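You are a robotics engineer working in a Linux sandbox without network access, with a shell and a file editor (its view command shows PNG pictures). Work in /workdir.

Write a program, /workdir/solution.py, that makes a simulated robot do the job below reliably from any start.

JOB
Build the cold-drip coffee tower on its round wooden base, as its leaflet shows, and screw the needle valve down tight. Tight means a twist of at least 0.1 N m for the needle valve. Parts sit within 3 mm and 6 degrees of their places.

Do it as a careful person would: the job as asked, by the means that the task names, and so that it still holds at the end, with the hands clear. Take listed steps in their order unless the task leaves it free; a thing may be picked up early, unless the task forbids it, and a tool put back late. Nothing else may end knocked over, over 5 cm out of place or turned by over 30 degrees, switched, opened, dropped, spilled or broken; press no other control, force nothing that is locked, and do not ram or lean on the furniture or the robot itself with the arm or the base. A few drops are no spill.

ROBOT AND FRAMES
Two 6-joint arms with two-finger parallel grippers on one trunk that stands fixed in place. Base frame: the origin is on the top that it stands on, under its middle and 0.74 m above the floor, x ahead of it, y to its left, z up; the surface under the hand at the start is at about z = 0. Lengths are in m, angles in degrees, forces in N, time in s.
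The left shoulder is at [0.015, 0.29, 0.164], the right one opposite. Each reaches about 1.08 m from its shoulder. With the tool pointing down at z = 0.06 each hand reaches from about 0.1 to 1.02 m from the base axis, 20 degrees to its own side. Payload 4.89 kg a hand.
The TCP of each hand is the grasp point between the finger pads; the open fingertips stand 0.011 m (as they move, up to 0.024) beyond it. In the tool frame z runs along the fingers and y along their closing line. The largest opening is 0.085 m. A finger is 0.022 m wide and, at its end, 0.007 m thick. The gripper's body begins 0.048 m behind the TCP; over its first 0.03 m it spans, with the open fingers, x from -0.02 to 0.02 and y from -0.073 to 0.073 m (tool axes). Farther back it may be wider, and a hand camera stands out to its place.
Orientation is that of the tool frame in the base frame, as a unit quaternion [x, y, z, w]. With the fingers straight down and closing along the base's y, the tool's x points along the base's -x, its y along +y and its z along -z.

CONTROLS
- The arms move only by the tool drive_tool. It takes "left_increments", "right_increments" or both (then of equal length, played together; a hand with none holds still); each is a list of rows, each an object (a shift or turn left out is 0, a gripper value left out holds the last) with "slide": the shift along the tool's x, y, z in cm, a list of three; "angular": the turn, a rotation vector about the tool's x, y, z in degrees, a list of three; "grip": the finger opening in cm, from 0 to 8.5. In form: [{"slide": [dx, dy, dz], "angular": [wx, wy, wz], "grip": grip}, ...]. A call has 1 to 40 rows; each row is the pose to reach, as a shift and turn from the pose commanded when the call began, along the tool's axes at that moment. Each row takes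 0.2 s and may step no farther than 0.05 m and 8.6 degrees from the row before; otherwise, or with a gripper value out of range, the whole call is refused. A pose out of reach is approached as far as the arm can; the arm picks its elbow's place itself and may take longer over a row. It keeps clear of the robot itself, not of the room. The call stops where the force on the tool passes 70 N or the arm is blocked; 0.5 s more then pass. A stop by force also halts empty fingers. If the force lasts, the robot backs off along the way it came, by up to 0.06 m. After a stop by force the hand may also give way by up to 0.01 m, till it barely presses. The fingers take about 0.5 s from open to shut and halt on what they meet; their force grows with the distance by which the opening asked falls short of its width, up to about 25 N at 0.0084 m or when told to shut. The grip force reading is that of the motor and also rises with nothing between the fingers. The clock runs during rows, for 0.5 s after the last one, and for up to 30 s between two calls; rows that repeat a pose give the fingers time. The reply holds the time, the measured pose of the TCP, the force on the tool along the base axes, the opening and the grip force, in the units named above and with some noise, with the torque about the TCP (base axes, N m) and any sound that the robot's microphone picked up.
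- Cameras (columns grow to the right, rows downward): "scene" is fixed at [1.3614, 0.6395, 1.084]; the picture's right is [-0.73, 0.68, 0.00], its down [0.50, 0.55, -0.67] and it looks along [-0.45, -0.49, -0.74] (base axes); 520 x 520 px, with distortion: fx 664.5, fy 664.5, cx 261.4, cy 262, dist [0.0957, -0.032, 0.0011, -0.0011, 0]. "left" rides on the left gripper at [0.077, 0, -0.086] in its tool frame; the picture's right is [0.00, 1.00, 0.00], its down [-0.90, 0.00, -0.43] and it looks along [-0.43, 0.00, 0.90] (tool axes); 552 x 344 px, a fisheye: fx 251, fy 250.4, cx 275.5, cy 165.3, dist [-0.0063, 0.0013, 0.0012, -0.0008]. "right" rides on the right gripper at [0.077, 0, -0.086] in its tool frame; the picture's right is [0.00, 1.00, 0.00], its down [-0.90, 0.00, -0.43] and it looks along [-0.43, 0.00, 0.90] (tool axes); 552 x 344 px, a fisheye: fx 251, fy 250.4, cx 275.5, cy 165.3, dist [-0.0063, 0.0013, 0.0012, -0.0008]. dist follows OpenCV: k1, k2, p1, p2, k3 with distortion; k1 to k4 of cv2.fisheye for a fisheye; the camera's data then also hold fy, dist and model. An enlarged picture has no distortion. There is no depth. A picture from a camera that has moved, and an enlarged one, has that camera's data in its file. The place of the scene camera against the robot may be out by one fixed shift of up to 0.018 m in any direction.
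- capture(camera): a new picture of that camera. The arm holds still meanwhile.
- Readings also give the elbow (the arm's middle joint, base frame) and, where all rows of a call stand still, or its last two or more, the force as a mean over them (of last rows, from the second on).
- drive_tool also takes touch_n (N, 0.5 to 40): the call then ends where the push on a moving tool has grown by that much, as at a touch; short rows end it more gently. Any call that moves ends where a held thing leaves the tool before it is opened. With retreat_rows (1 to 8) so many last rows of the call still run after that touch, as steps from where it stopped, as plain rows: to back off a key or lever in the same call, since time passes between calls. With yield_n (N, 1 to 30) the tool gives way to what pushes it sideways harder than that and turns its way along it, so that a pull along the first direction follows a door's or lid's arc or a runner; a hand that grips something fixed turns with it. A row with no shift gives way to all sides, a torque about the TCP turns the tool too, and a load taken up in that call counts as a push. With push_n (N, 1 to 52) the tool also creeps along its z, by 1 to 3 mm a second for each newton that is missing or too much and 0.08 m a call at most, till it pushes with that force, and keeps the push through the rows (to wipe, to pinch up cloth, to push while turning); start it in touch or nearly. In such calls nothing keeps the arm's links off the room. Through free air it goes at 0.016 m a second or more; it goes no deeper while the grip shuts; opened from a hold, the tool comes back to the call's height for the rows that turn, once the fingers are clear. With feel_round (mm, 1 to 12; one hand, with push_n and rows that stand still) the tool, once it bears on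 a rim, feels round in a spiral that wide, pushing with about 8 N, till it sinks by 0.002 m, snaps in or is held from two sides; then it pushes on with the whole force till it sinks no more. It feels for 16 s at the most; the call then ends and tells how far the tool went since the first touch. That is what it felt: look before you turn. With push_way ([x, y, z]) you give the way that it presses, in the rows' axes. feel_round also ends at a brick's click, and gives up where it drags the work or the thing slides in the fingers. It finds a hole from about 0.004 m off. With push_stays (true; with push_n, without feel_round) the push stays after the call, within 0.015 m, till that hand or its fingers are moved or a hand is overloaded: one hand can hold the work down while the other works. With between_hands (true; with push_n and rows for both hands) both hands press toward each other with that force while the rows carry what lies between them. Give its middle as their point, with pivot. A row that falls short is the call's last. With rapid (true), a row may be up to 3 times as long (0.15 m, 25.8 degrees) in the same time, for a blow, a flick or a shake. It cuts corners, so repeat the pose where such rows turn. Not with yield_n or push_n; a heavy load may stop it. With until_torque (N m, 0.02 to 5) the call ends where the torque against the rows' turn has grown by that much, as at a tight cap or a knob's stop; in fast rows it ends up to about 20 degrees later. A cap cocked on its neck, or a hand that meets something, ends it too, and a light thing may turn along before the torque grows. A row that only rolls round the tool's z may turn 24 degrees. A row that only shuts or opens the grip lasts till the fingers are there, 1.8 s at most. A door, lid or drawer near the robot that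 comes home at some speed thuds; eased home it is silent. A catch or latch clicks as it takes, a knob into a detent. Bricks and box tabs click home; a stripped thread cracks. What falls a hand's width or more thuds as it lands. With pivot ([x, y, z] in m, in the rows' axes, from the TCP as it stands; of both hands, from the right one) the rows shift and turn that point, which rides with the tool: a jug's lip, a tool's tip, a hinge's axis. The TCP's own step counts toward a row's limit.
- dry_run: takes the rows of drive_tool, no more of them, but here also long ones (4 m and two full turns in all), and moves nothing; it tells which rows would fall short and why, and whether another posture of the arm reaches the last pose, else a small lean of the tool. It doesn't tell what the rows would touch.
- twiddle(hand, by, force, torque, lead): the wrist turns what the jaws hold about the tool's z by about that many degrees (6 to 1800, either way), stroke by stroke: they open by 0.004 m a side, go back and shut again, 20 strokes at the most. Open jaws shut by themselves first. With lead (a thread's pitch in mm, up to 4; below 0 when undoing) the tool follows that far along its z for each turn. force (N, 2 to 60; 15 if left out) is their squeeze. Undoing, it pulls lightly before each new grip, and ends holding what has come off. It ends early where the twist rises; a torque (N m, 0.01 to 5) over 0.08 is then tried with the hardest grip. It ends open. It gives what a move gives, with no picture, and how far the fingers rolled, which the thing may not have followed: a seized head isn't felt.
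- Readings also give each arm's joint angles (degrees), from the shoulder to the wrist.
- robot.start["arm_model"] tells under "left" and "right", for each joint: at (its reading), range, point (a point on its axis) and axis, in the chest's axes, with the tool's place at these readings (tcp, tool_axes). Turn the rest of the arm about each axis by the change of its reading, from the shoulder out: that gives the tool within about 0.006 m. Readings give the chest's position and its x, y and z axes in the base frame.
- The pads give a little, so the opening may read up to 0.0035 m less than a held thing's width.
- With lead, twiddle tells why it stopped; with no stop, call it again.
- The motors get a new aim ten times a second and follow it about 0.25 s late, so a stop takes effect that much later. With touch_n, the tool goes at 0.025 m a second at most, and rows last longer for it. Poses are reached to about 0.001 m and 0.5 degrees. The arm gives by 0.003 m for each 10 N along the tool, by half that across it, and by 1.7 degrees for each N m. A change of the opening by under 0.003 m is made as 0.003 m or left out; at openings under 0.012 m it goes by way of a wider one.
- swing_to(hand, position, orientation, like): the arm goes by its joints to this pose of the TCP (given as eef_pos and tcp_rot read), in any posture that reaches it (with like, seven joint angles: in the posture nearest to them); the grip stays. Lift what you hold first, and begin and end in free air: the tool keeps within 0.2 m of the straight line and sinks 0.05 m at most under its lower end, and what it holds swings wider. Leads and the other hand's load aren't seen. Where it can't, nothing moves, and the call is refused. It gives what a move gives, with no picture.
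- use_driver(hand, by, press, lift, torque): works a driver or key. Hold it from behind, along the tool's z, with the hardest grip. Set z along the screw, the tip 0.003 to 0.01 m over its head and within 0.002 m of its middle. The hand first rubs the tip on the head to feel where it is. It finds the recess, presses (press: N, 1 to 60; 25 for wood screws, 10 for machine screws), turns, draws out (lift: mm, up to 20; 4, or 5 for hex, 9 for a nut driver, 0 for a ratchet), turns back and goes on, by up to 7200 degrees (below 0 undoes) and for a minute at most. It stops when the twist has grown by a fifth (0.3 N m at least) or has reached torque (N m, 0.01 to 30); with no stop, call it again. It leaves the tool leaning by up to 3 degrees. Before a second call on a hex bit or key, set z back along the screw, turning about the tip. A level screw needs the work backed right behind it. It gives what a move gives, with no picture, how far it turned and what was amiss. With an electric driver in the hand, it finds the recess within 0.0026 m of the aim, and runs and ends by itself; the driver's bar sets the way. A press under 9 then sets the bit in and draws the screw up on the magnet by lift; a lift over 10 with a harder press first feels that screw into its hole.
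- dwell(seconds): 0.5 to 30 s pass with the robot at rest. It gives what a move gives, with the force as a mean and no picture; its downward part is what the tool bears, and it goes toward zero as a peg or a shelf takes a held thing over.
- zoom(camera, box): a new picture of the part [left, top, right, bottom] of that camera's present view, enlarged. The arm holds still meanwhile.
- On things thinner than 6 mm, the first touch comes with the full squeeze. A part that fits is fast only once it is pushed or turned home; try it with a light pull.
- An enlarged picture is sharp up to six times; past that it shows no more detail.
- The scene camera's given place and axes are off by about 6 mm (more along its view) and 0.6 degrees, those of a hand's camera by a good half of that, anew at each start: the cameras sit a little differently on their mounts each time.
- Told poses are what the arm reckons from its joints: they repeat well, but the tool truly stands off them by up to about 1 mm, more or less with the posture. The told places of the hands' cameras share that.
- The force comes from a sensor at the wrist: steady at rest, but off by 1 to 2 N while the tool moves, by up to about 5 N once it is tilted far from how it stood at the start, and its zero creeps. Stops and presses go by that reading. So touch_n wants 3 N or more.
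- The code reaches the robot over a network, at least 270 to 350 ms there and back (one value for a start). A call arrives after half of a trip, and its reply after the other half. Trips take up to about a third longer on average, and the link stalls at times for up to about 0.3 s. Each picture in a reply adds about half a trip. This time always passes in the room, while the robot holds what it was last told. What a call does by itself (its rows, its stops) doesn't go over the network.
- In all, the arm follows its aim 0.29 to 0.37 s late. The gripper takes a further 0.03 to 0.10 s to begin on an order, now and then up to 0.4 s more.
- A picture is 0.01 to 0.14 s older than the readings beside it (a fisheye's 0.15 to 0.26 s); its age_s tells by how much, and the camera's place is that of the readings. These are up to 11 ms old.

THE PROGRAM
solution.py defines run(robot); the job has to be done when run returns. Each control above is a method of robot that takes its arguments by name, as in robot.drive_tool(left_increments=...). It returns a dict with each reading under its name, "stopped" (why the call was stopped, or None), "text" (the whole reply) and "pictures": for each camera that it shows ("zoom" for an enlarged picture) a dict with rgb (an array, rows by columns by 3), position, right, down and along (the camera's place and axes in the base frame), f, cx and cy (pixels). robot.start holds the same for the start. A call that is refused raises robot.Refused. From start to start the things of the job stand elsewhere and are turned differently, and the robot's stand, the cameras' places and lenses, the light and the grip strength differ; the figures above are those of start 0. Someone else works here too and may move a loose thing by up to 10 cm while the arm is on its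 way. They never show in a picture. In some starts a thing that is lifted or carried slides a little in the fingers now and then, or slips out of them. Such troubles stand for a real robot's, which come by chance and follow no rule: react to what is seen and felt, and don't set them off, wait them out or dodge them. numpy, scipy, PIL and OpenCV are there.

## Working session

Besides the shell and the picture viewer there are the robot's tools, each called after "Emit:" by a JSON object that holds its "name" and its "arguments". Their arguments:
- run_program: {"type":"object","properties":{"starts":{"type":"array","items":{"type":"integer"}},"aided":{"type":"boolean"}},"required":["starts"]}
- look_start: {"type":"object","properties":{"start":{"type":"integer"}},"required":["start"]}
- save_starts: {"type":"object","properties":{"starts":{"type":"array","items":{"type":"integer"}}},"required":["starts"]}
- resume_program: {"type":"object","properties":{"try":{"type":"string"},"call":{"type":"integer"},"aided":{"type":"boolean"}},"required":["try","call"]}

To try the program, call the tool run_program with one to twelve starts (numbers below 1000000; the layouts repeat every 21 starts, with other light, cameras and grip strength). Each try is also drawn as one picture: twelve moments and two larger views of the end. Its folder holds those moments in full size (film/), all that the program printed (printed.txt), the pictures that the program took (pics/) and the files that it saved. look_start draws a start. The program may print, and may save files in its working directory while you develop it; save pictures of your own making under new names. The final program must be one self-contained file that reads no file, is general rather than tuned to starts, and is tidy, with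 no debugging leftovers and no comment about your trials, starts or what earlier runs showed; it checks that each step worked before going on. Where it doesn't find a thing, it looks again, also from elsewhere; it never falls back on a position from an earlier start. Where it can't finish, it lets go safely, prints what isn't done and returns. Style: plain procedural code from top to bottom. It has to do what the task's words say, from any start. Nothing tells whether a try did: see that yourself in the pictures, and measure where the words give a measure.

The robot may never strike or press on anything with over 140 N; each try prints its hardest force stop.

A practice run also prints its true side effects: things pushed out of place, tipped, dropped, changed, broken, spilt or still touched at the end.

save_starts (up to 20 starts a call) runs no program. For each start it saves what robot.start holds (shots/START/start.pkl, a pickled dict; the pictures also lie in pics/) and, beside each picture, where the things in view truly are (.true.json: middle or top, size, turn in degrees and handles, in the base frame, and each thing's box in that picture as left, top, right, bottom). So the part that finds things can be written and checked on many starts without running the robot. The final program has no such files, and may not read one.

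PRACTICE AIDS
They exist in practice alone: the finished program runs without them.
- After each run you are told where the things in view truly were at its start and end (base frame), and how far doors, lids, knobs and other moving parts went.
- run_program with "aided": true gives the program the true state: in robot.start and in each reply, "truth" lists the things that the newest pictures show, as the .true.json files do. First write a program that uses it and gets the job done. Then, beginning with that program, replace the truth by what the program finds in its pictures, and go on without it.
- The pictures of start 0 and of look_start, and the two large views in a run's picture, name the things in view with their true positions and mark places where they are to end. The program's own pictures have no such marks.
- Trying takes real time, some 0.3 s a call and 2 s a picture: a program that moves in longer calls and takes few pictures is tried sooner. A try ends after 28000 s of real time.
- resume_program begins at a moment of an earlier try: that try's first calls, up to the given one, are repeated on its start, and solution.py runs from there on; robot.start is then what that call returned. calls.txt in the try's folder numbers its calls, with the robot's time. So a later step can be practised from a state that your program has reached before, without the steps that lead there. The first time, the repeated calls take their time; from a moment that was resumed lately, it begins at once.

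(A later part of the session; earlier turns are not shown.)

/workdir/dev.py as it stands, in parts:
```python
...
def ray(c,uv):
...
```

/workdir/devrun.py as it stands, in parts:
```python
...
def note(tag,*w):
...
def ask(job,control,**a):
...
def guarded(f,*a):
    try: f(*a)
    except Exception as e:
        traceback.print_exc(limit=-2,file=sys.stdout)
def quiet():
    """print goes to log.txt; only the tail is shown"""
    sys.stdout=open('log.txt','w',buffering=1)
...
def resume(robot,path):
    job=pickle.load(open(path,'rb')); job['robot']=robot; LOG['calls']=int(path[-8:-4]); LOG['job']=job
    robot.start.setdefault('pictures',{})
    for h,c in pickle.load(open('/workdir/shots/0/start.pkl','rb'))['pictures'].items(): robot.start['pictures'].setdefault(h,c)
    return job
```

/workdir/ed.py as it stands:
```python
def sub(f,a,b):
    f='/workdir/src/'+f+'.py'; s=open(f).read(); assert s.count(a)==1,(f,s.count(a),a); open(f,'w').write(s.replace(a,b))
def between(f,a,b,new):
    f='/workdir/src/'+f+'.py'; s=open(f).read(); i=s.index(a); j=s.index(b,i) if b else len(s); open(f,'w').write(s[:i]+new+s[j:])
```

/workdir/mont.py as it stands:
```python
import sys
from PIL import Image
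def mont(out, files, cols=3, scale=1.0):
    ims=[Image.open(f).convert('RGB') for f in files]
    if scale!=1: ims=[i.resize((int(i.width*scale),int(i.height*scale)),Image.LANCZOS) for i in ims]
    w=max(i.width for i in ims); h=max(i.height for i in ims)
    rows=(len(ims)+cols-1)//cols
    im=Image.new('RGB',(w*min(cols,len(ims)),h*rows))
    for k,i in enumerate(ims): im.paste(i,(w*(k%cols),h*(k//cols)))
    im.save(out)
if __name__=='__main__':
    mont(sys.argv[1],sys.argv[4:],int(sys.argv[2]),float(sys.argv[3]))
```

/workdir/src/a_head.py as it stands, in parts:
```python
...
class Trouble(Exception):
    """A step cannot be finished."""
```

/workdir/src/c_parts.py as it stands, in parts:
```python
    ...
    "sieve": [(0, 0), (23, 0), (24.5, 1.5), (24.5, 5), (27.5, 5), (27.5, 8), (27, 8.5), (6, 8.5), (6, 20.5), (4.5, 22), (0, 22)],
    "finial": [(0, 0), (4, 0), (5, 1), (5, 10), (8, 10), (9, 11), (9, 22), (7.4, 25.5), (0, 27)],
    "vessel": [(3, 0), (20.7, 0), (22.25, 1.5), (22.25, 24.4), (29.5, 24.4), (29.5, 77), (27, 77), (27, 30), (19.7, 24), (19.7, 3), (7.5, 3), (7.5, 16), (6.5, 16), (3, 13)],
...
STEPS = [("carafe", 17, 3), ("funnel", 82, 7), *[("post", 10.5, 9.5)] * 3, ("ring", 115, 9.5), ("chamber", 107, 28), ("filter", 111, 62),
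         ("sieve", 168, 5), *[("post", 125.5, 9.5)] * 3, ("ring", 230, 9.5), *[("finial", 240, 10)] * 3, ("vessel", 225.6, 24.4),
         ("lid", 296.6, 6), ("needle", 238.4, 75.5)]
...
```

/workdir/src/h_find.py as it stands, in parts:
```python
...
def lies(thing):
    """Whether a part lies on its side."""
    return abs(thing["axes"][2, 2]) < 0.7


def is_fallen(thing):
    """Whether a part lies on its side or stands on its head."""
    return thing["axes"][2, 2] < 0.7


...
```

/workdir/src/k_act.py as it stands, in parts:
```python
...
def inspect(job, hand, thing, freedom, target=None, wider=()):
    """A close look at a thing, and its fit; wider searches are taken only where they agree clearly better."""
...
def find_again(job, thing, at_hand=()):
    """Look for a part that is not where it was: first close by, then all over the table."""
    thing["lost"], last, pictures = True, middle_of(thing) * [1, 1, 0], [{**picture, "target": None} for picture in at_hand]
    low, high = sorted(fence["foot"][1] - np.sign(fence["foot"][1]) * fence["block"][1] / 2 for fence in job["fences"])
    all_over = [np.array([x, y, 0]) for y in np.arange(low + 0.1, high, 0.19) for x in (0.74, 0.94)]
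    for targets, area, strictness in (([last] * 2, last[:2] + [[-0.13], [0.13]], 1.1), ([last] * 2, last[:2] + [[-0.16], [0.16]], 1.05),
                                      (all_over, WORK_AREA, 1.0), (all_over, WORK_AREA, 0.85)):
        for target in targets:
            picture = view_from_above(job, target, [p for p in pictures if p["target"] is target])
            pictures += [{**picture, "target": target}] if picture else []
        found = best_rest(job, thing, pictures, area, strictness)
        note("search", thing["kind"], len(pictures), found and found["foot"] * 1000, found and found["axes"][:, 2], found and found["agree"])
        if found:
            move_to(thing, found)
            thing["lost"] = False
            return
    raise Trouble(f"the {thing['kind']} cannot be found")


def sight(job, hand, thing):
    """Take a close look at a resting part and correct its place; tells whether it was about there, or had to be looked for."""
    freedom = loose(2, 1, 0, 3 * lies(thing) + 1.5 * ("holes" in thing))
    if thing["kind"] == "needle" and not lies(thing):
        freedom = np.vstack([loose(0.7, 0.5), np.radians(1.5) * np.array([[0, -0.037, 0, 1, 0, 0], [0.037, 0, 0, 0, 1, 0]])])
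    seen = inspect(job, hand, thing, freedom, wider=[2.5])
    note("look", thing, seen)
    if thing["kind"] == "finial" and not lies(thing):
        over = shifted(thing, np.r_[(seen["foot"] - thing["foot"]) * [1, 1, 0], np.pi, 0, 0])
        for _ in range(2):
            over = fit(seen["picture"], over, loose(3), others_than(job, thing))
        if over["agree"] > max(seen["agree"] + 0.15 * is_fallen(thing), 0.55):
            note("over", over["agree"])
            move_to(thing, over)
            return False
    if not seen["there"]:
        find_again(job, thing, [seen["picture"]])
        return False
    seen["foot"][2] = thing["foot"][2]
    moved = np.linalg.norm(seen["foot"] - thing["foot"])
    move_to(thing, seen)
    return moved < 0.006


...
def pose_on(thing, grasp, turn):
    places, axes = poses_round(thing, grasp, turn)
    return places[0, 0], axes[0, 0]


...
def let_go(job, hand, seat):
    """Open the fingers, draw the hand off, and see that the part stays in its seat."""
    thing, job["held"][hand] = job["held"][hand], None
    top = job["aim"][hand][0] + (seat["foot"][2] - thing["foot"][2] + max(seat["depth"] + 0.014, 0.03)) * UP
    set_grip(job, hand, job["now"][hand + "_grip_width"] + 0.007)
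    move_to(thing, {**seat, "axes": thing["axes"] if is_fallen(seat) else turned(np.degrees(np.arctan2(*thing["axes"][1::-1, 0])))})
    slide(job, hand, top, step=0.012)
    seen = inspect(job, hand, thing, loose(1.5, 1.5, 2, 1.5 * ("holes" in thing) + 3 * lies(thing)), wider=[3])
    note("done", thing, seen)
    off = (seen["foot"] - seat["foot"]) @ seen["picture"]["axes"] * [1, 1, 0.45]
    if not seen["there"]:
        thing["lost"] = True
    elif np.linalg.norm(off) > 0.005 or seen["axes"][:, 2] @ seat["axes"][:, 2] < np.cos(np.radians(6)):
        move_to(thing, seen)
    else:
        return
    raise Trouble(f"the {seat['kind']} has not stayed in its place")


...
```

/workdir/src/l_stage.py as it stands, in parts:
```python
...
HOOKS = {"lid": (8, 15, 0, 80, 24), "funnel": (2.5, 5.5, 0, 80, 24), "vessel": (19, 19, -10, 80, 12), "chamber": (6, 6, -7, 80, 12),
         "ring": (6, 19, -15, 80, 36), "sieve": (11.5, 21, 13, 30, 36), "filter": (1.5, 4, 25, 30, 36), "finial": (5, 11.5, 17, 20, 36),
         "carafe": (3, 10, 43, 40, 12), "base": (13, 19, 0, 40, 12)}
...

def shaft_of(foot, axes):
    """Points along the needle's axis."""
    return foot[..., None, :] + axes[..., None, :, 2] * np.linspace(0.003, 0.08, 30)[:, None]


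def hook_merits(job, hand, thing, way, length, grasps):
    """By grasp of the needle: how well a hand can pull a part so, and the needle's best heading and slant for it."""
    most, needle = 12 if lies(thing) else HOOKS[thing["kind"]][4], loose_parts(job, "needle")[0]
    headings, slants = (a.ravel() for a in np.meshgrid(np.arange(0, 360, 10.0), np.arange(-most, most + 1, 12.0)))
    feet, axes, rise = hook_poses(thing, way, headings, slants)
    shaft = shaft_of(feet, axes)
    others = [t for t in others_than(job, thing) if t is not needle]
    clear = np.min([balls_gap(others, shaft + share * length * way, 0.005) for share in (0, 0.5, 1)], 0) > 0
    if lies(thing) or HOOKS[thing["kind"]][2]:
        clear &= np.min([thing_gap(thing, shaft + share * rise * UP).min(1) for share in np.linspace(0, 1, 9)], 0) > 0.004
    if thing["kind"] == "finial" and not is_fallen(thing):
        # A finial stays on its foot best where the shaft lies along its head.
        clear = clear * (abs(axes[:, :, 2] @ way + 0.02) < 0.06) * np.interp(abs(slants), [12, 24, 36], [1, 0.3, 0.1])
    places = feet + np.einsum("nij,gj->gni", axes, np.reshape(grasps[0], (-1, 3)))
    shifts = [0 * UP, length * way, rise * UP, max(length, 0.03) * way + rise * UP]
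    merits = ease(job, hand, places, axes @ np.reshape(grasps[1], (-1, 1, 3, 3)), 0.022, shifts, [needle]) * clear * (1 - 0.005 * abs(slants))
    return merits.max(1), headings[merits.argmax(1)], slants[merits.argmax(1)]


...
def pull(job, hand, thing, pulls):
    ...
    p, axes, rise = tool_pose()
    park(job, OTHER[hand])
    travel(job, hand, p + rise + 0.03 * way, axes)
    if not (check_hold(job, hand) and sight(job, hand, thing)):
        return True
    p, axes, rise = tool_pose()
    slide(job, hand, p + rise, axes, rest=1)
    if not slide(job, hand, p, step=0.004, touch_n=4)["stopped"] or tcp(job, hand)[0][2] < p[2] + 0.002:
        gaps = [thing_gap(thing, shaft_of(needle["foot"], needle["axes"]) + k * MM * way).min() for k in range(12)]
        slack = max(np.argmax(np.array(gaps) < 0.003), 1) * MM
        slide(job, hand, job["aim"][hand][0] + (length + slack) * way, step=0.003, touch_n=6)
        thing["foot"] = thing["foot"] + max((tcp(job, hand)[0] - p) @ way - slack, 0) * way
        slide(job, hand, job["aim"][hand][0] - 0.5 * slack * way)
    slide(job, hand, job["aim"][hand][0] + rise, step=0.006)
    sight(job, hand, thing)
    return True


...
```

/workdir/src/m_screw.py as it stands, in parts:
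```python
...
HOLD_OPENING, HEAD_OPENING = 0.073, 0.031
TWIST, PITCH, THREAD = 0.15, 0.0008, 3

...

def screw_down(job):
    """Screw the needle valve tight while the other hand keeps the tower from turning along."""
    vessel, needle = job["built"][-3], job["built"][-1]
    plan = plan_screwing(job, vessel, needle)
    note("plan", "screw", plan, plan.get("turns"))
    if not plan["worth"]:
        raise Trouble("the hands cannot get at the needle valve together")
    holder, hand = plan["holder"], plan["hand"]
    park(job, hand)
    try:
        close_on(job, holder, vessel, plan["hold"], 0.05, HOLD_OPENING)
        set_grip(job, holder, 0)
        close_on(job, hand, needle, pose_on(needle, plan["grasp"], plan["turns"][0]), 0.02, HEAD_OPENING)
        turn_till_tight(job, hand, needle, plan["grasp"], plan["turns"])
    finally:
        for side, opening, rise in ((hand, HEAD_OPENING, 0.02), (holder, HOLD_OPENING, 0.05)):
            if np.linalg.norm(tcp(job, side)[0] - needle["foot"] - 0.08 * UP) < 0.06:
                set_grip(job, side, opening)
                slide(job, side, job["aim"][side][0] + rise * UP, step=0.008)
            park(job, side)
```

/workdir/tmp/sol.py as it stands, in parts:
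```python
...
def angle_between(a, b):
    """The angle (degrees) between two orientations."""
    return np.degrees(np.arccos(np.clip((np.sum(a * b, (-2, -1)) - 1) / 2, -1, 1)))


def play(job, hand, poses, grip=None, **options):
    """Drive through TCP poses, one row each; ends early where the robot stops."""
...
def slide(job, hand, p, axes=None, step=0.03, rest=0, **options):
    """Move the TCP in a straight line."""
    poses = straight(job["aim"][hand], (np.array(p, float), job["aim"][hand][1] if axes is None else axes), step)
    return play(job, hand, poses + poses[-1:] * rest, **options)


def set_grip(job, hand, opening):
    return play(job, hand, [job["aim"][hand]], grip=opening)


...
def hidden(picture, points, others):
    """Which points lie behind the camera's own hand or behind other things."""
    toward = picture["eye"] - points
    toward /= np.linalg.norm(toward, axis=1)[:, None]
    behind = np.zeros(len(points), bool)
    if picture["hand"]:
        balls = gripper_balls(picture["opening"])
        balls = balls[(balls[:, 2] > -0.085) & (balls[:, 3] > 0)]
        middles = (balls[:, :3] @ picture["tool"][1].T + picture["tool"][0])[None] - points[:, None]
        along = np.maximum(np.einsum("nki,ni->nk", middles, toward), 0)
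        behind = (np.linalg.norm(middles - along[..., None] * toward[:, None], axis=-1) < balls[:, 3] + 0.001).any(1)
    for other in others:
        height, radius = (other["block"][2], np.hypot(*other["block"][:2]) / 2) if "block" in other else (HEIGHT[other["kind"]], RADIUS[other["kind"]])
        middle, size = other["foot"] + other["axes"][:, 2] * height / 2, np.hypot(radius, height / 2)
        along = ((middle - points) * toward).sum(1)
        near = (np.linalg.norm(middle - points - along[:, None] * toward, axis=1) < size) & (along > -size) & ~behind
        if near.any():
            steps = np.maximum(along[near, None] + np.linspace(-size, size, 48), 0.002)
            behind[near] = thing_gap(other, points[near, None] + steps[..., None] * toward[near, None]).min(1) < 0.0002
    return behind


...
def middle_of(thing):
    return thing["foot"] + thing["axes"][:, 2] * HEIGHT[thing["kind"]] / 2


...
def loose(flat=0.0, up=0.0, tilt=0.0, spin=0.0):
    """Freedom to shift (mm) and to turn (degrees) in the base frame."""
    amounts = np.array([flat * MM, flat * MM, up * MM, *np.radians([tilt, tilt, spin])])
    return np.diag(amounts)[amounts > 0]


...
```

```bash
cd /workdir && python3 - <<'E'
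from ed import *
sub('c_parts','"finial": [(0, 0), (4, 0), (5, 1), (5, 10), (8, 10), (9, 11), (9, 22), (7.4, 25.5), (0, 27)]','"finial": [(0, 0), (3.7, 0), (4.8, 1.2), (4.8, 9.5), (7.7, 9.5), (8.9, 10.7), (8.9, 21.3), (7.5, 25), (0, 27)]')
sub('c_parts','*[("finial", 240, 10)] * 3','*[("finial", 240.5, 9.5)] * 3')
E
grep -h 'look finial' runs/036_start13/log.txt runs/036_start8/log.txt | awk '$5<0.5' | cut -c1-120 | head -40
```

```text
  020 look finial agree 0.33 view 0.88 d=[-6.2 3.0 0.2] rot=[0.0 0.0 0.0] at [968.8 -139.4 0.2]
  023 look finial agree 0.00 view 0.00 d=[0.0 0.0 0.0] rot=[0.0 0.0 0.0] at [966.7 -156.9 9.0]
  027 look finial agree 0.28 view 0.38 d=[-3.6 1.9 0.0] rot=[-0.0 -0.0 4.4] at [956.5 -158.2 9.0]
  038 look finial agree 0.48 view 0.16 d=[-5.6 8.5 0.5] rot=[0.0 -0.0 -12.4] at [909.1 -180.2 9.5]
  041 look finial agree 0.26 view 0.77 d=[-2.9 -1.8 2.0] rot=[0.0 -0.0 1.4] at [907.2 -211.7 11.0]
  044 look finial agree 0.37 view 0.17 d=[-1.8 2.3 0.2] rot=[-0.0 0.0 -3.6] at [911.0 -205.6 9.2]
  047 look finial agree 0.40 view 0.26 d=[-2.0 1.9 0.1] rot=[-0.0 0.0 -1.4] at [910.8 -205.4 9.1]
  050 look finial agree 0.40 view 0.25 d=[-2.5 1.3 0.0] rot=[-0.0 0.0 -1.7] at [910.4 -205.7 9.0]
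  013 look finial agree 0.10 view 1.00 d=[7.1 -2.7 0.8] rot=[0.0 0.0 0.0] at [994.9 -146.8 0.8]
  108 look finial agree 0.07 view 1.00 d=[-7.6 7.8 1.0] rot=[0.0 0.0 -1.5] at [925.4 -233.3 10.0]
  110 look finial agree 0.39 view 1.00 d=[3.8 0.4 -2.5] rot=[0.0 0.0 0.0] at [982.4 -162.7 -2.5]
```

```bash
cd /workdir && ./py mont.py tmp/m.png 4 0.6 runs/036_start13/ov0{20,23,27,38,41,44,47,50}.jpg; grep -B3 -A6 '047 look finial' runs/036_start13/log.txt | cut -c1-150
```

```text
  046 look finial agree 0.62 view 0.94 d=[-0.1 2.3 -7.8] rot=[0.0 -0.0 3.7] at [915.6 -217.4 1.2]
      251 drive r touch_n z=113.4 F=[0.3 0.7 -1.0] M=[-0.12 0.03 -0.02] w=21.6 g=45 
      252 drive r touch_n z=113.5 F=[1.0 -0.2 -1.0] M=[0.01 0.11 -0.03] w=21.6 g=45 
  047 look finial agree 0.40 view 0.26 d=[-2.0 1.9 0.1] rot=[-0.0 0.0 -1.4] at [910.8 -205.4 9.1]
  search finial 3 [915.4 -219.0 9.0] [-0.8 0.5 0.0] 0.4338
plan pull finial right [1.0] [110.0] [0.0] [-2.6 9.7]
   @call 259 t 597.8
  048 hold needle agree 0.58 view 0.93 d=[-0.1 -0.3 -0.3] rot=[-0.0 0.1 -0.0] at [901.8 -206.3 29.6]
  049 look finial agree 0.63 view 0.91 d=[0.3 1.7 -7.8] rot=[0.0 -0.0 3.5] at [915.6 -217.3 1.2]
      264 drive r touch_n z=113.2 F=[1.1 0.5 -0.6] M=[-0.09 0.13 -0.04] w=21.6 g=45 
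```

View /workdir/tmp/m.png

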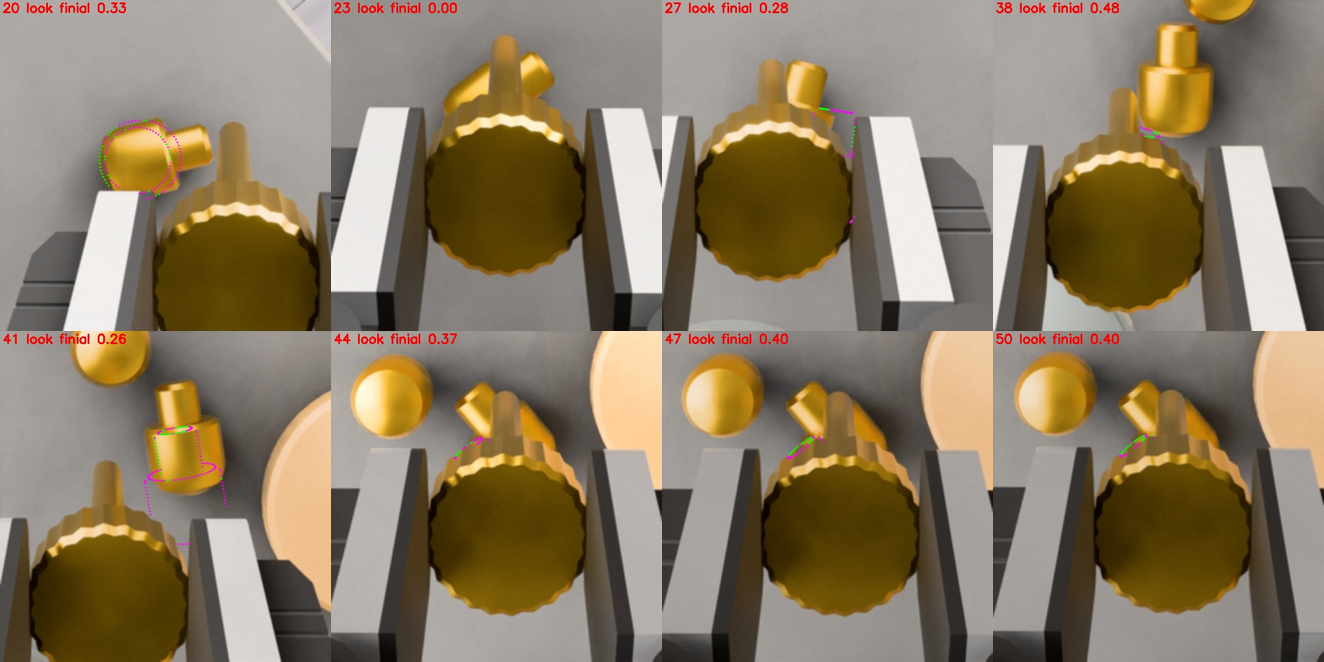

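```bash
cd /workdir && for r in 8 11; do echo == $r; sed -n '/^plan screw/,$p' runs/036_start$r/log.txt | grep -v '@call' | sed 's/the torque against the turn grew by as much as was asked/TQ/; s/drive //' | cut -c1-130 | tail -42; done
```

```text
== 8
      773 l  z=340.6 F=[1.4 1.0 -0.4] M=[0.05 0.00 0.05] w=22.1 g=30 
      774 l until_torque z=340.9 F=[0.0 -0.8 4.2] M=[0.16 0.06 0.06] w=22.1 g=28 
      775 l  z=339.3 F=[-0.4 -1.0 0.7] M=[0.21 0.00 0.08] w=30.4 g=0 
  stroke 79.71 
      777 l  z=340.6 F=[0.9 0.2 -1.1] M=[0.11 -0.16 0.09] w=21.5 g=28 
      778 l until_torque z=340.8 F=[-1.5 -0.1 1.3] M=[0.13 -0.10 0.13] w=21.5 g=29 stopped in row 17 (left hand): the torque grew 
      779 l  z=340.7 F=[-0.6 -0.4 0.9] M=[0.17 -0.04 0.10] w=30.7 g=0 
  stroke 78.92 stopped in row 17 (left hand): the torque grew by the amount asked; the commanded pose is now the measured one
      781 l  z=340.7 F=[2.2 0.8 -1.1] M=[0.00 0.00 0.04] w=22.1 g=29 
      782 l until_torque z=340.7 F=[2.5 -0.5 2.1] M=[-0.02 -0.04 0.02] w=22.1 g=29 
      783 l  z=339.4 F=[1.2 -0.7 -0.9] M=[0.03 0.01 0.01] w=30.4 g=0 
  stroke 30.13 
      785 l  z=340.7 F=[1.9 1.7 -0.7] M=[0.01 -0.01 -0.01] w=21.5 g=29 
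      786 l until_torque z=340.5 F=[1.8 -1.1 0.4] M=[0.07 0.04 0.05] w=21.5 g=29 stopped in row 8 (left hand): the torque grew by 
      787 l  z=340.4 F=[1.1 -1.2 -0.9] M=[0.09 0.00 0.10] w=30.7 g=0 
  stroke 14.53 stopped in row 8 (left hand): the torque grew by the amount asked; the commanded pose is now the measured one
      789 l  z=340.7 F=[2.2 0.3 -1.0] M=[0.06 -0.02 0.11] w=22.1 g=29 
      790 l until_torque z=340.7 F=[1.8 -0.5 2.2] M=[0.08 -0.02 0.08] w=22.1 g=29 
      791 l  z=339.8 F=[1.4 -1.0 -0.6] M=[0.08 0.07 0.01] w=30.7 g=0 
  stroke 29.96 
      793 l  z=340.7 F=[1.6 1.0 -0.4] M=[0.06 0.00 0.17] w=21.5 g=30 
      794 l until_torque z=340.4 F=[2.3 0.4 2.8] M=[0.04 0.07 0.03] w=21.5 g=29 
      795 l  z=339.2 F=[1.0 -0.7 -1.4] M=[0.00 -0.03 0.02] w=30.7 g=0 
  stroke 29.75 
      797 l  z=340.5 F=[2.4 1.2 -1.0] M=[0.05 0.00 0.08] w=22.1 g=28 
      798 l until_torque z=340.5 F=[1.9 -0.1 3.0] M=[0.16 0.02 0.08] w=22.1 g=29 
      799 l  z=339.1 F=[1.0 -0.6 -1.3] M=[0.01 -0.01 0.01] w=30.7 g=0 
  stroke 29.6 
      801 l  z=340.6 F=[0.5 0.2 -0.4] M=[0.12 -0.05 0.12] w=22.1 g=29 
      802 l until_torque z=340.4 F=[1.1 -1.0 1.0] M=[0.07 0.03 -0.05] w=22.1 g=29 stopped in row 11 (left hand): the torque grew b
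      803 l  z=340.4 F=[1.4 -1.0 -0.3] M=[0.11 0.07 0.03] w=30.4 g=0 
  stroke 22.97 stopped in row 11 (left hand): the torque grew by the amount asked; the commanded pose is now the measured one
      805 l  z=340.5 F=[1.5 1.1 -1.2] M=[0.13 -0.11 0.10] w=22.1 g=29 
      806 l until_torque z=340.5 F=[2.1 0.4 -0.7] M=[0.00 -0.08 -0.08] w=22.1 g=28 stopped in row 4 (left hand): the torque grew b
      807 l  z=340.5 F=[1.6 0.2 -1.6] M=[-0.03 -0.05 -0.03] w=30.7 g=0 
  stroke 0.5125 stopped in row 4 (left hand): the torque grew by the amount asked; the commanded pose is now the measured one
      809 l  z=340.6 F=[1.3 1.5 -1.2] M=[-0.11 -0.07 0.00] w=22.1 g=29 
      811 l  z=340.4 F=[1.0 -1.1 -1.4] M=[0.08 -0.08 0.11] w=30.7 g=0 
  stroke 8.816 
      813 l  z=340.2 F=[1.7 -0.4 -0.5] M=[0.05 0.09 0.02] w=30.7 g=0 
      816 r  z=297.2 F=[-2.1 -0.2 0.2] M=[-0.02 -0.12 -0.24] w=73.6 g=0 
DONE 818 1934.9 295.957091803
== 11
      576 l  z=339.7 F=[0.6 1.0 -0.7] M=[-0.21 0.01 -0.18] w=22.0 g=21 
      577 l until_torque z=339.6 F=[0.8 -0.8 2.2] M=[-0.30 0.10 -0.18] w=22.0 g=21 
      578 l  z=338.2 F=[1.3 1.1 -1.5] M=[-0.33 0.08 -0.16] w=30.8 g=0 
  stroke 45.01 
      580 l  z=339.8 F=[1.8 1.4 1.6] M=[-0.26 0.04 -0.20] w=22.0 g=21 
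      581 l until_torque z=339.9 F=[0.0 -0.3 1.5] M=[-0.32 0.03 -0.07] w=22.0 g=21 
      582 l  z=338.2 F=[0.9 1.3 -0.9] M=[-0.29 0.08 -0.11] w=30.8 g=0 
  stroke 44.88 
      584 l  z=339.6 F=[0.6 1.0 -0.5] M=[-0.22 0.02 -0.14] w=22.0 g=21 
      585 l until_torque z=339.4 F=[-0.6 -0.7 0.4] M=[-0.39 0.04 -0.19] w=22.0 g=21 
      586 l  z=338.2 F=[0.3 1.1 -0.3] M=[-0.21 0.06 -0.06] w=30.8 g=0 
  stroke 44.89 
      588 l  z=339.5 F=[0.9 0.4 0.3] M=[-0.23 0.15 -0.19] w=22.0 g=21 
      589 l until_torque z=339.2 F=[0.5 -1.3 2.0] M=[-0.25 0.06 -0.08] w=21.7 g=20 
      590 l  z=338.3 F=[0.9 1.5 -1.0] M=[-0.32 0.09 -0.13] w=30.8 g=0 
  stroke 44.89 
      592 l  z=339.4 F=[1.3 1.1 2.0] M=[-0.22 0.10 -0.14] w=21.7 g=20 
      593 l until_torque z=339.1 F=[-0.1 -0.1 2.2] M=[-0.31 0.05 -0.14] w=21.7 g=21 
      594 l  z=338.1 F=[1.3 0.9 -1.0] M=[-0.24 0.10 -0.15] w=30.8 g=0 
  stroke 29.83 
      596 l  z=338.8 F=[0.4 1.6 -0.1] M=[-0.25 0.06 -0.20] w=22.0 g=21 
      597 l until_torque z=338.7 F=[-0.1 -0.4 1.5] M=[-0.35 0.01 -0.13] w=22.0 g=22 
      598 l  z=337.5 F=[1.3 1.8 -0.8] M=[-0.32 0.10 -0.23] w=30.8 g=0 
  stroke 29.95 
      600 l  z=339.2 F=[0.7 1.7 -0.5] M=[-0.21 0.05 -0.09] w=21.7 g=21 
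      601 l until_torque z=339.0 F=[0.8 -0.2 1.8] M=[-0.30 0.07 -0.17] w=21.7 g=21 
      602 l  z=337.9 F=[1.3 1.5 -1.2] M=[-0.32 0.08 -0.17] w=30.8 g=0 
  stroke 30.08 
      604 l  z=338.9 F=[1.0 1.1 -0.6] M=[-0.22 0.10 -0.12] w=21.7 g=21 
      605 l until_torque z=338.4 F=[-0.3 -0.7 2.1] M=[-0.33 0.11 -0.07] w=21.7 g=21 
      606 l  z=337.2 F=[1.2 1.7 -1.3] M=[-0.36 0.07 -0.19] w=30.8 g=0 
  stroke 29.51 
      608 l  z=339.0 F=[0.8 0.7 -0.7] M=[-0.26 0.04 -0.22] w=22.0 g=21 
      609 l until_torque z=338.7 F=[1.2 1.1 0.4] M=[-0.27 0.04 -0.27] w=21.7 g=21 stopped in row 7 (left hand): the torque grew by
      610 l  z=338.7 F=[1.1 1.4 -1.5] M=[-0.28 0.00 -0.15] w=30.8 g=0 
  stroke 10.95 stopped in row 7 (left hand): the torque grew by the amount asked; the commanded pose is now the measured one
      612 l  z=339.8 F=[1.3 2.5 -0.9] M=[-0.13 0.00 -0.07] w=22.0 g=20 
      614 l  z=338.5 F=[0.9 1.5 -0.3] M=[-0.23 0.10 -0.16] w=30.8 g=0 
  stroke 8.265 
      616 l  z=340.0 F=[0.7 2.2 -0.5] M=[-0.26 0.07 -0.21] w=30.8 g=0 
      619 r  z=297.1 F=[0.4 3.0 -1.0] M=[-0.08 -0.02 -0.12] w=73.7 g=0 
DONE 621 1403.4 87.358762107
```

```bash
cd /workdir && python3 - <<'E'
from ed import *
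# screens
sub('f_sight','    for other in others:\n        height, radius','    for other in [*others, *picture.get("screens", ())]:\n        height, radius')
sub('k_act','''    thing["lost"], last, pictures = True, middle_of(thing) * [1, 1, 0], [{**picture, "target": None} for picture in at_hand]
''','''    def with_screens(picture, target):
        return {**picture, "target": target, "screens": [dict(held) for held in job["held"].values() if held is not None]}

    thing["lost"], last, pictures = True, middle_of(thing) * [1, 1, 0], [with_screens(picture, None) for picture in at_hand]
''')
sub('k_act','pictures += [{**picture, "target": target}] if picture else []','pictures += [with_screens(picture, target)] if picture else []')
# along the ray
sub('k_act','''    seen["foot"][2] = thing["foot"][2]
    moved''','''    ray = middle_of(seen) - seen["picture"]["eye"]
    seen["foot"][:2] += ray[:2] * (thing["foot"][2] - seen["foot"][2]) / min(ray[2], -0.6 * np.linalg.norm(ray))
    seen["foot"][2] = thing["foot"][2]
    moved''')
sub('k_act','''    slide(job, hand, top, step=0.012)
    seen = inspect(job, hand, thing, loose(1.5, 1.5, 2, 1.5 * ("holes" in thing) + 3 * lies(thing)), wider=[3])
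''','''    slide(job, hand, top, step=0.012)
    if not seat["on"]:
        sight(job, hand, thing)
        return
    seen = inspect(job, hand, thing, loose(1.5, 1.5, 2, 1.5 * ("holes" in thing)), wider=[3])
''')
# finial pulls
sub('l_stage','"finial": (5, 11.5, 17, 20, 36)','"finial": (9, 11.5, 17, 20, 36)')
sub('l_stage','''def shaft_of(''','''def sink_for(thing):
    """How far the needle slides down a part while it pulls: its rub keeps a standing finial from tipping over."""
    return 0.007 * (thing["kind"] == "finial" and not is_fallen(thing))


def shaft_of(''')
sub('l_stage','''    if thing["kind"] == "finial" and not is_fallen(thing):
        # A finial stays on its foot best where the shaft lies along its head.
        clear = clear * (abs(axes[:, :, 2] @ way + 0.02) < 0.06) * np.interp''','''    if sink_for(thing):
        # The shaft must not lean forward, or it pushes at the top of the head.
        clear = clear * (abs(axes[:, :, 2] @ way + 0.075) < 0.085) * np.interp''')
sub('l_stage','shifts = [0 * UP, length * way, rise * UP,','shifts = [0 * UP, length * way - sink_for(thing) * UP, rise * UP,')
sub('l_stage','for k in range(12)]','for k in range(20)]')
sub('l_stage','''job["aim"][hand][0] + (length + slack) * way, step=0.003''','''job["aim"][hand][0] + (length + slack) * way - sink_for(thing) * needle["axes"][:, 2], step=0.003''')
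sub('l_stage','''        thing["foot"] = thing["foot"] + max((tcp(job, hand)[0] - p) @ way - slack, 0) * way
''','''        thing["foot"] = thing["foot"] + max((tcp(job, hand)[0] - p) @ way - slack, 0) * way
''')
sub('l_stage','''    slide(job, hand, job["aim"][hand][0] + rise, step=0.006)
    sight''','''    slide(job, hand, job["aim"][hand][0] * [1, 1, 0] + (p + rise) * UP, step=0.006)
    sight''')
E
grep -n 'plan screw' -A1 runs/036_start8/log.txt | cut -c1-200
cat > solution.py <<'E'
import sys; sys.path.insert(0,'/workdir')
from devrun import *
import devjob
def stroke(job, hand, poses, **options):
    needle=job['built'][-1]
    def M(r):
        p=tcp(job,hand)[0]; F=np.array(r[hand+'_contact_force']); return np.array(r[hand+'_moment'])[2], np.cross(p-needle['foot'],F)[2]
    r0=play(job, hand, poses[:1]*3, grip=0); m0=M(r0)
    P=[(p - 0.001 * UP, axes) for p, axes in poses]
    proof='until_torque' not in options
    r1=play(job, hand, P+P[-1:]*(3 if proof else 0), **options); m1=M(r1)
    stopped = r1["stopped"] or ""
    offs = angle_between(np.array([axes for _, axes in poses]), tcp(job, hand)[1])
    ex=[M(ask(job,'dwell',seconds=s)) for s in ((0.5,1,2) if proof else ())]
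    r2=play(job, hand, [job['aim'][hand]]*4, grip=HEAD_OPENING); m2=M(r2)
    ex2=[M(ask(job,'dwell',seconds=s)) for s in ((1,) if proof else ())]
    play(job, hand, poses[offs.argmin()::-1])
    print('RES',proof,round(offs[0],1),'torque' in stopped,np.round([m0,m1,*ex,m2,*ex2],2).tolist())
    return offs[0], "torque" in stopped
def turn_till_tight(job, hand, needle, grasp, turns):
    turned_by = 0.0; n=0; stalls=0
    while turned_by < 4 * 360 and stalls<4:
        sunk = {**needle, "foot": needle["foot"] - PITCH * min(turned_by / 360, THREAD) * UP}
        these = turns if turned_by + turns[0] - turns[-1] < 330 * THREAD else np.arange(turns[0], max(turns[-1], turns[0] - 30) - 1, -2.5)
        angle, stalled = stroke(job, hand, [pose_on(sunk, grasp, turn) for turn in these], until_torque=TWIST)
        turned_by += angle; n+=1
        if n%4==0 or stalled and angle < 12:
            stalls+=stalled and angle<12
            turned_by+=stroke(job, hand, [pose_on(sunk, grasp, turn) for turn in turns[0] - np.arange(0, 9.1, 1.5)])[0]
devjob.__dict__.update(turn_till_tight=turn_till_tight)
def go(robot):
    import glob
    job=resume(robot,sorted(glob.glob('/workdir/runs/036_start8/job0*.pkl'))[-1]); LOG['cap']=2000
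    screw_down(job)
def run(robot):
    quiet(); guarded(go,robot); sys.stdout.close(); sys.stdout=sys.__stdout__; print(''.join(l for l in open('log.txt') if l.startswith(('RES','no pose','Trace','devjob'))))
E
ls runs/036_start8/job0* | tail -2; cat devjob.py | head -30
```

```text
487:plan screw worth=5.72 holder=right hand=left [195.0 190.0 185.0 180.0 175.0 170.0 165.0 160.0 155.0 150.0 145.0 140.0 135.0 130.0 125.0 120.0 115.0]
488-   @call 712 t 1658.2
runs/036_start8/job0696.pkl
runs/036_start8/job0712.pkl
import sys; sys.path.insert(0,'/workdir')
from dev import np,cv2,json,pickle,time,project,ray,onz,tri,load
import glob
for _f in sorted(glob.glob('/workdir/src/[a-y]_*.py')): exec(compile(open(_f).read(),_f,'exec'))
NAMES={'tower base':'base','tower post':'post','brass finial':'finial','tower ring':'ring','small carafe':'carafe','drip funnel':'funnel','amber coffee chamber':'chamber','stemmed filter':'filter'}
def leaflets(dx,dy,cold=(0.477,0.15,0)):
    return [dict(ridge=(0.597+dx,-0.31+dy),facing=180,width=0.42),dict(ridge=(0.597+dx,0.635+dy),facing=180,width=0.42),dict(ridge=(cold[0]+dx,cold[1]+dy),facing=cold[2],width=0.42),dict(ridge=(0.49+dx,-0.75+dy),facing=0,width=0.36)]
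def truth_things(truth):
    return [dict(kind=NAMES[t['name']],foot=np.array([*t['centre'][:2],t['foot_top_z'][0]]),axes=turned(t['yaw']+90),yaw=t['yaw']) for t in truth]
def add(job,kind,x,y,z=0):
    job['things'].append(dict(kind=kind,foot=np.array([x,y,z]),axes=np.eye(3))); return job['things'][-1]
def of(job,kind): return [t for t in job['things'] if t['kind']==kind]
def rep(job,h,r,tag=''):
    p,R=tcp(job,h); a=job['aim'][h]
    ex=[l for l in r['text'].split('\n') if not l.startswith(('left_','right_','chest','time','left joints','right joints'))]
    print(f"{tag} t={r.get('time')} {h[0]} p={p} e={((p-a[0])*1000).round(1)} {Rotation.from_matrix(R@a[1].T).as_rotvec(degrees=True).round(1)} F={r.get(h+'_contact_force')} M={r.get(h+'_moment')} w={r.get(h+'_grip_width')} gf={r.get(h+'_gripper_force')} {ex}")
def zoom_at(job,name,P,rad):
    if name=='scene': c=job['robot'].start['pictures']['scene'] if 'sc' not in job else job['sc']; W=H=520
    else:
        p,R=tcp(job,name); W,H=552,344
        c=dict(position=p+R@CAMERA_IN_TOOL,right=R@[0,1,0],down=R@[-0.902,0,-0.4317],along=R@[-0.4317,0,0.902],f=251.,cx=275.5,cy=165.3,model='fisheye',dist=[0,0,0,0])
    uv=project(c,P)[0]; h=c['f']*rad/np.linalg.norm(np.array(P)-c['position'])
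    r=ask(job,'zoom',camera=name,box=[float(max(0,uv[0]-h)),float(max(0,uv[1]-h)),float(min(W,uv[0]+h)),float(min(H,uv[1]+h))])
    job['truth']=r.get('truth'); return r['pictures']['zoom']
def best_pose(job,hands,P,opening,skip,leans=np.arange(-50,51,5),heads=np.arange(0,360,10),extra=None,back=0.0,prefer=0.0003):
    best=(-9,)
    H,L=[a.ravel() for a in np.meshgrid(heads,leans)]; R=tool_axes(H,L)
    for h in hands:
        q=joints_for(h,P-back*R[:,:,2],R); ok=~np.isnan(q).any(1)
        if not ok.any(): continue
```

Emit:
{"name": "resume_program", "arguments": {"try": "036_start8", "call": 712, "aided": true}}

```text
start 8: the program ran to its end; ended at 2113 s after 178 calls; force stops 0; side effects: none; picture: runs/038_start8/film.png
truly, at the start (base frame, m): tower base middle [0.859, 0.176, 0.01], turned -89.0 degrees; tower post middle [0.727, 0.001, 0.07], turned 91.0 degrees; tower post middle [0.684, -0.127, 0.07], turned 91.0 degrees; tower post middle [0.683, -0.085, 0.07], turned 91.0 degrees; tower post middle [0.682, -0.043, 0.07], turned 91.0 degrees; tower post middle [0.681, -0.001, 0.07], turned 91.0 degrees; tower post middle [0.68, 0.041, 0.07], turned 91.0 degrees; brass finial middle [0.799, -0.153, 0.013], turned 8.0 degrees; brass finial middle [1.002, -0.106, 0.013], turned 39.0 degrees; brass finial middle [0.871, -0.155, 0.013], turned -6.0 degrees; tower ring middle [0.922, 0.504, 0.01], turned 176.0 degrees; tower ring middle [0.755, 0.535, 0.01], turned -86.0 degrees; small carafe middle [0.793, 0.315, 0.036], turned 59.0 degrees; drip funnel middle [0.934, 0.303, 0.009], turned -88.0 degrees; amber coffee chamber middle [0.729, 0.418, 0.033], turned -178.0 degrees; stemmed filter middle [0.714, 0.182, 0.027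], turned -59.0 degrees
truly, at the end (base frame, m): tower base middle [0.86, 0.176, 0.01], turned -89.0 degrees; tower post middle [0.833, 0.224, 0.182], turned 91.0 degrees; tower post middle [0.915, 0.178, 0.067], turned 145.0 degrees; tower post middle [0.833, 0.129, 0.067], turned 95.0 degrees; tower post middle [0.832, 0.224, 0.068], turned 91.0 degrees; tower post middle [0.916, 0.178, 0.182], turned -37.0 degrees; tower post middle [0.834, 0.129, 0.182], turned 50.0 degrees; brass finial middle [0.916, 0.178, 0.254], turned 139.0 degrees; brass finial middle [0.833, 0.224, 0.254], turned -70.0 degrees; brass finial middle [0.835, 0.129, 0.254], turned -77.0 degrees; tower ring middle [0.86, 0.177, 0.125], turned 151.0 degrees; tower ring middle [0.861, 0.177, 0.24], turned 151.0 degrees; small carafe middle [0.86, 0.176, 0.052], turned 60.0 degrees; drip funnel middle [0.861, 0.176, 0.09], turned -86.0 degrees; amber coffee chamber middle [0.861, 0.177, 0.14], turned -128.0 degrees; stemmed filter middle [0.861, 0.176, 0.138], turned 41.0 degrees
[[0.07, 0.02], [0.03, 0.0], [0.05, 0.0]]
RES False 71.0 True [[0.09, -0.0], [0.01, -0.01], [0.04, 0.0]]
RES False 66.3 True [[0.06, -0.0], [0.02, 0.0], [0.07, 0.01]]
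RES False 78.5 True [[0.11, 0.01], [0.04, 0.0], [0.03, -0.0]]
RES True 8.5 False [[-0.01, -0.01], [0.04, -0.01], [0.1, 0.0], [0.04, -0.0], [0.09, 0.0], [0.05, 0.0], [0.05, 0.0]]
RES False 43.7 True [[0.03, -0.01], [0.03, 0.01], [0.05, 0.0]]
RES False 79.9 False [[0.02, -0.01], [0.06, 0.03], [0.07, 0.0]]
RES False 64.8 True [[0.01, -0.01], [0.04, 0.0], [0.07, 0.0]]
RES False 77.5 True [[0.12, -0.02], [-0.03, 0.0], [0.1, 0.01]]
RES True 8.7 False [[0.04, -0.02], [0.03, -0.01], [0.04, -0.01], [0.03, -0.01], [0.05, -0.01], [0.03, -0.0], [0.04, 0.0]]
RES False 79.6 False [[0.11, -0.01], [0.02, -0.01], [-0.04, -0.01]]
RES False 56.0 True [[0.0, -0.03], [0.05, -0.0], [0.06, 0.0]]
RES False 74.9 True [[0.03, -0.03], [-0.05, -0.0], [0.01, -0.0]]
RES False 75.4 True [[0.07, -0.02], [0.08, -0.0], [0.04, -0.0]]
RES True 8.9 False [[0.06, -0.01], [0.11, -0.0], [0.06, -0.0], [0.1, 0.0], [0.08, -0.0], [0.01, -0.0], [0.01, -0.0]]
RES False 61.5 True [[-0.02, -0.02], [0.05, 0.0], [0.08, 0.01]]
RES False 29.7 False [[-0.04, -0.02], [0.1, 0.01], [0.05, 0.0]]
RES False 26.1 True [[0.04, -0.01], [0.05, 0.0], [0.04, 0.0]]
RES False 29.7 False [[0.04, -0.01], [0.07, 0.02], [0.08, 0.0]]
RES True 8.6 False [[0.04, -0.0], [0.14, 0.01], [0.11, 0.01], [0.09, 0.0], [0.11, 0.01], [0.02, 0.0], [0.07, 0.01]]
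RES False 24.3 True [[0.02, -0.01], [0.14, 0.01], [0.11, 0.01]]
RES False 29.7 False [[0.13, 0.01], [0.17, 0.01], [0.03, -0.0]]
RES False 5.3 True [[0.07, -0.02], [0.03, 0.01], [0.05, 0.0]]
RES True 8.2 False [[0.0, -0.0], [0.2, 0.03], [0.15, 0.03], [0.16, 0.03], [0.11, 0.02], [0.0, -0.0], [0.03, -0.0]]
RES False 21.4 True [[0.17, -0.0], [-0.09, 0.0], [0.05, 0.0]]
RES True 8.8 False [[0.09, -0.01], [0.14, -0.0], [0.1, -0.0], [0.05, -0.01], [0.09, -0.0], [0.02, -0.0], [0.07, 0.0]]
RES False 4.8 True [[0.08, -0.01], [-0.12, -0.01], [0.02, -0.0]]
RES True 8.6 False [[-0.03, -0.01], [0.11, -0.02], [0.06, -0.01], [0.07, -0.01], [0.06, -0.02], [-0.05, -0.01], [-0.05, -0.01]]
RES False 7.1 True [[0.02, -0.0], [-0.03, 0.01], [0.11, 0.01]]
RES True 8.5 False [[0.06, -0.01], [0.16, -0.0], [0.07, -0.01], [0.11, -0.0], [0.07, 0.0], [0.09, 0.01], [0.06, 0.0]]
RES False 4.9 True [[0.07, 0.0], [-0.04, -0.0], [0.01, -0.0]]
RES True 8.3 False [[-0.04, 0.0], [0.15, 0.0], [0.08, 0.0], [0.07, -0.0], [0.13, 0.0], [0.06, 0.0], [0.05, -0.0]]
```

```bash
cd /workdir && python3 - <<'E'
from ed import *
between('m_screw','def stroke(','def screw_down(','''def stroke(job, hand, poses, **options):
    """Pinch the needle's head, turn it through these poses with a light push, open and turn back.
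    Tells how far it turned (degrees), whether the twist stopped it, and the twist at its end."""
    play(job, hand, poses[:1], grip=0)
    if abs(job["now"][hand + "_grip_width"] - GRIPS["needle"][0] * MM) > 0.004:
        raise Trouble("the fingers have missed the needle's head")
    reply = play(job, hand, [(p - 0.001 * UP, axes) for p, axes in poses], **options)
    offs = angle_between(np.array([axes for _, axes in poses]), tcp(job, hand)[1])
    unloaded = [set_grip(job, hand, HEAD_OPENING), play(job, hand, poses[offs.argmin()::-1])]
    twist = reply[hand + "_moment"][2] - np.mean([readings[hand + "_moment"][2] for readings in unloaded])
    note("stroke", offs[0], "torque" in (reply["stopped"] or ""), twist)
    return offs[0], "torque" in (reply["stopped"] or ""), twist


def turn_till_tight(job, hand, needle, grasp, turns):
    """Make strokes, shorter and slower ones near the thread's end, till the twist stops a fresh one at once and proves to be high enough."""
    turned_by = 0.0
    for _ in range(int(THREAD * 360 / (turns[0] - turns[-1])) + 40):
        sunk = {**needle, "foot": needle["foot"] - PITCH * min(turned_by / 360, THREAD) * UP}
        these = turns if turned_by + turns[0] - turns[-1] < 330 * THREAD else np.arange(turns[0], max(turns[-1], turns[0] - 30) - 1, -2.5)
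        angle, stalled, _ = stroke(job, hand, [pose_on(sunk, grasp, turn) for turn in these], until_torque=STALL)
        turned_by += angle
        if stalled and angle < 12:
            # A stop swings the hand back a little, so the twist is measured in short strokes that run on till the pads slip.
            short = [pose_on(sunk, grasp, turn) for turn in turns[0] - np.arange(0, 11, 2.5)]
            if np.mean([stroke(job, hand, short)[2] for _ in range(3)]) > TIGHT:
                return
    raise Trouble("the needle valve does not get tight")


''')
sub('m_screw','TWIST, PITCH, THREAD = 0.15, 0.0008, 3','STALL, TIGHT, PITCH, THREAD = 0.15, 0.12, 0.0008, 3')
E
cat > solution.py <<'E'
import sys; sys.path.insert(0,'/workdir')
from devrun import *
import devjob
def turn_till_tight(job, hand, needle, grasp, turns):
    turned_by = 0.0; n=0; stalls=0
    while turned_by < 4 * 360 and stalls<3:
        sunk = {**needle, "foot": needle["foot"] - PITCH * min(turned_by / 360, THREAD) * UP}
        these = turns if turned_by + turns[0] - turns[-1] < 330 * THREAD else np.arange(turns[0], max(turns[-1], turns[0] - 30) - 1, -2.5)
        angle, stalled, tw = stroke(job, hand, [pose_on(sunk, grasp, turn) for turn in these], until_torque=STALL)
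        turned_by += angle; n+=1
        if n%5==0 or stalled and angle < 12:
            stalls+=stalled and angle<12
            r=[stroke(job, hand, [pose_on(sunk, grasp, turn) for turn in turns[0] - np.arange(0, 11, 2.5)]) for _ in range(3)]; turned_by+=sum(x[0] for x in r)
            print('RES',round(turned_by),round(angle,1),stalled,np.round([x[2] for x in r],2),np.round([x[0] for x in r],1))
devjob.__dict__.update(turn_till_tight=turn_till_tight)
def go(robot):
    import glob
    job=resume(robot,sorted(glob.glob('/workdir/runs/036_start8/job0*.pkl'))[-1]); LOG['cap']=2000
    screw_down(job)
def run(robot):
    quiet(); guarded(go,robot); sys.stdout.close(); sys.stdout=sys.__stdout__; print(''.join(l for l in open('log.txt') if l.startswith(('RES','no pose','Trace','devjob'))))
E
```

```text
(no output)
```

Emit:
{"name": "resume_program", "arguments": {"try": "036_start8", "call": 712, "aided": true}}

```text
start 8: the program ran to its end; ended at 2075 s after 194 calls; force stops 0; side effects: none; picture: runs/039_start8/film.png
truly, at the start (base frame, m): tower base middle [0.859, 0.176, 0.01], turned -89.0 degrees; tower post middle [0.727, 0.001, 0.07], turned 91.0 degrees; tower post middle [0.684, -0.127, 0.07], turned 91.0 degrees; tower post middle [0.683, -0.085, 0.07], turned 91.0 degrees; tower post middle [0.682, -0.043, 0.07], turned 91.0 degrees; tower post middle [0.681, -0.001, 0.07], turned 91.0 degrees; tower post middle [0.68, 0.041, 0.07], turned 91.0 degrees; brass finial middle [0.799, -0.153, 0.013], turned 8.0 degrees; brass finial middle [1.002, -0.106, 0.013], turned 39.0 degrees; brass finial middle [0.871, -0.155, 0.013], turned -6.0 degrees; tower ring middle [0.922, 0.504, 0.01], turned 176.0 degrees;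 tower ring middle [0.755, 0.535, 0.01], turned -86.0 degrees; small carafe middle [0.793, 0.315, 0.036], turned 59.0 degrees; drip funnel middle [0.934, 0.303, 0.009], turned -88.0 degrees; amber coffee chamber middle [0.729, 0.418, 0.033], turned -178.0 degrees; stemmed filter middle [0.714, 0.182, 0.027], turned -59.0 degrees
truly, at the end (base frame, m): tower base middle [0.86, 0.177, 0.01], turned -89.0 degrees; tower post middle [0.833, 0.225, 0.182], turned 90.0 degrees; tower post middle [0.915, 0.178, 0.067], turned 144.0 degrees; tower post middle [0.834, 0.129, 0.067], turned 94.0 degrees; tower post middle [0.832, 0.224, 0.067], turned 91.0 degrees; tower post middle [0.916, 0.179, 0.182], turned -37.0 degrees; tower post middle [0.834, 0.129, 0.182], turned 50.0 degrees; brass finial middle [0.915, 0.179, 0.254], turned 140.0 degrees; brass finial middle [0.832, 0.224, 0.254], turned -68.0 degrees; brass finial middle [0.835, 0.13, 0.254], turned -76.0 degrees; tower ring middle [0.86, 0.177, 0.125], turned 151.0 degrees; tower ring middle [0.861, 0.178, 0.24], turned 151.0 degrees; small carafe middle [0.86, 0.177, 0.052], turned 60.0 degrees; amber coffee chamber middle [0.861, 0.177, 0.14], turned -128.0 degrees; stemmed filter middle [0.861, 0.177, 0.138], turned 41.0 degrees; drip spreader middle [0.861, 0.178, 0.177], turned -22.0 degrees
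RES 282 56.2 True [-0.01 -0.02  0.12] [9.8 9.6 9.7]
RES 609 79.5 True [ 0.07 -0.02  0.16] [9.4 9.7 9.7]
RES 903 46.9 True [0.07 0.02 0.01] [9.9 9.8 9.9]
RES 1103 15.0 True [0.04 0.18 0.08] [9.9 9.7 9.9]
RES 1136 4.6 True [0.2  0.25 0.25] [9.5 9.3 9.2]
RES 1170 5.6 True [0.35 0.16 0.15] [9.5 9.4 9.7]
RES 1214 1.8 True [0.19 0.13 0.19] [9.2 9.2 9.3]
```

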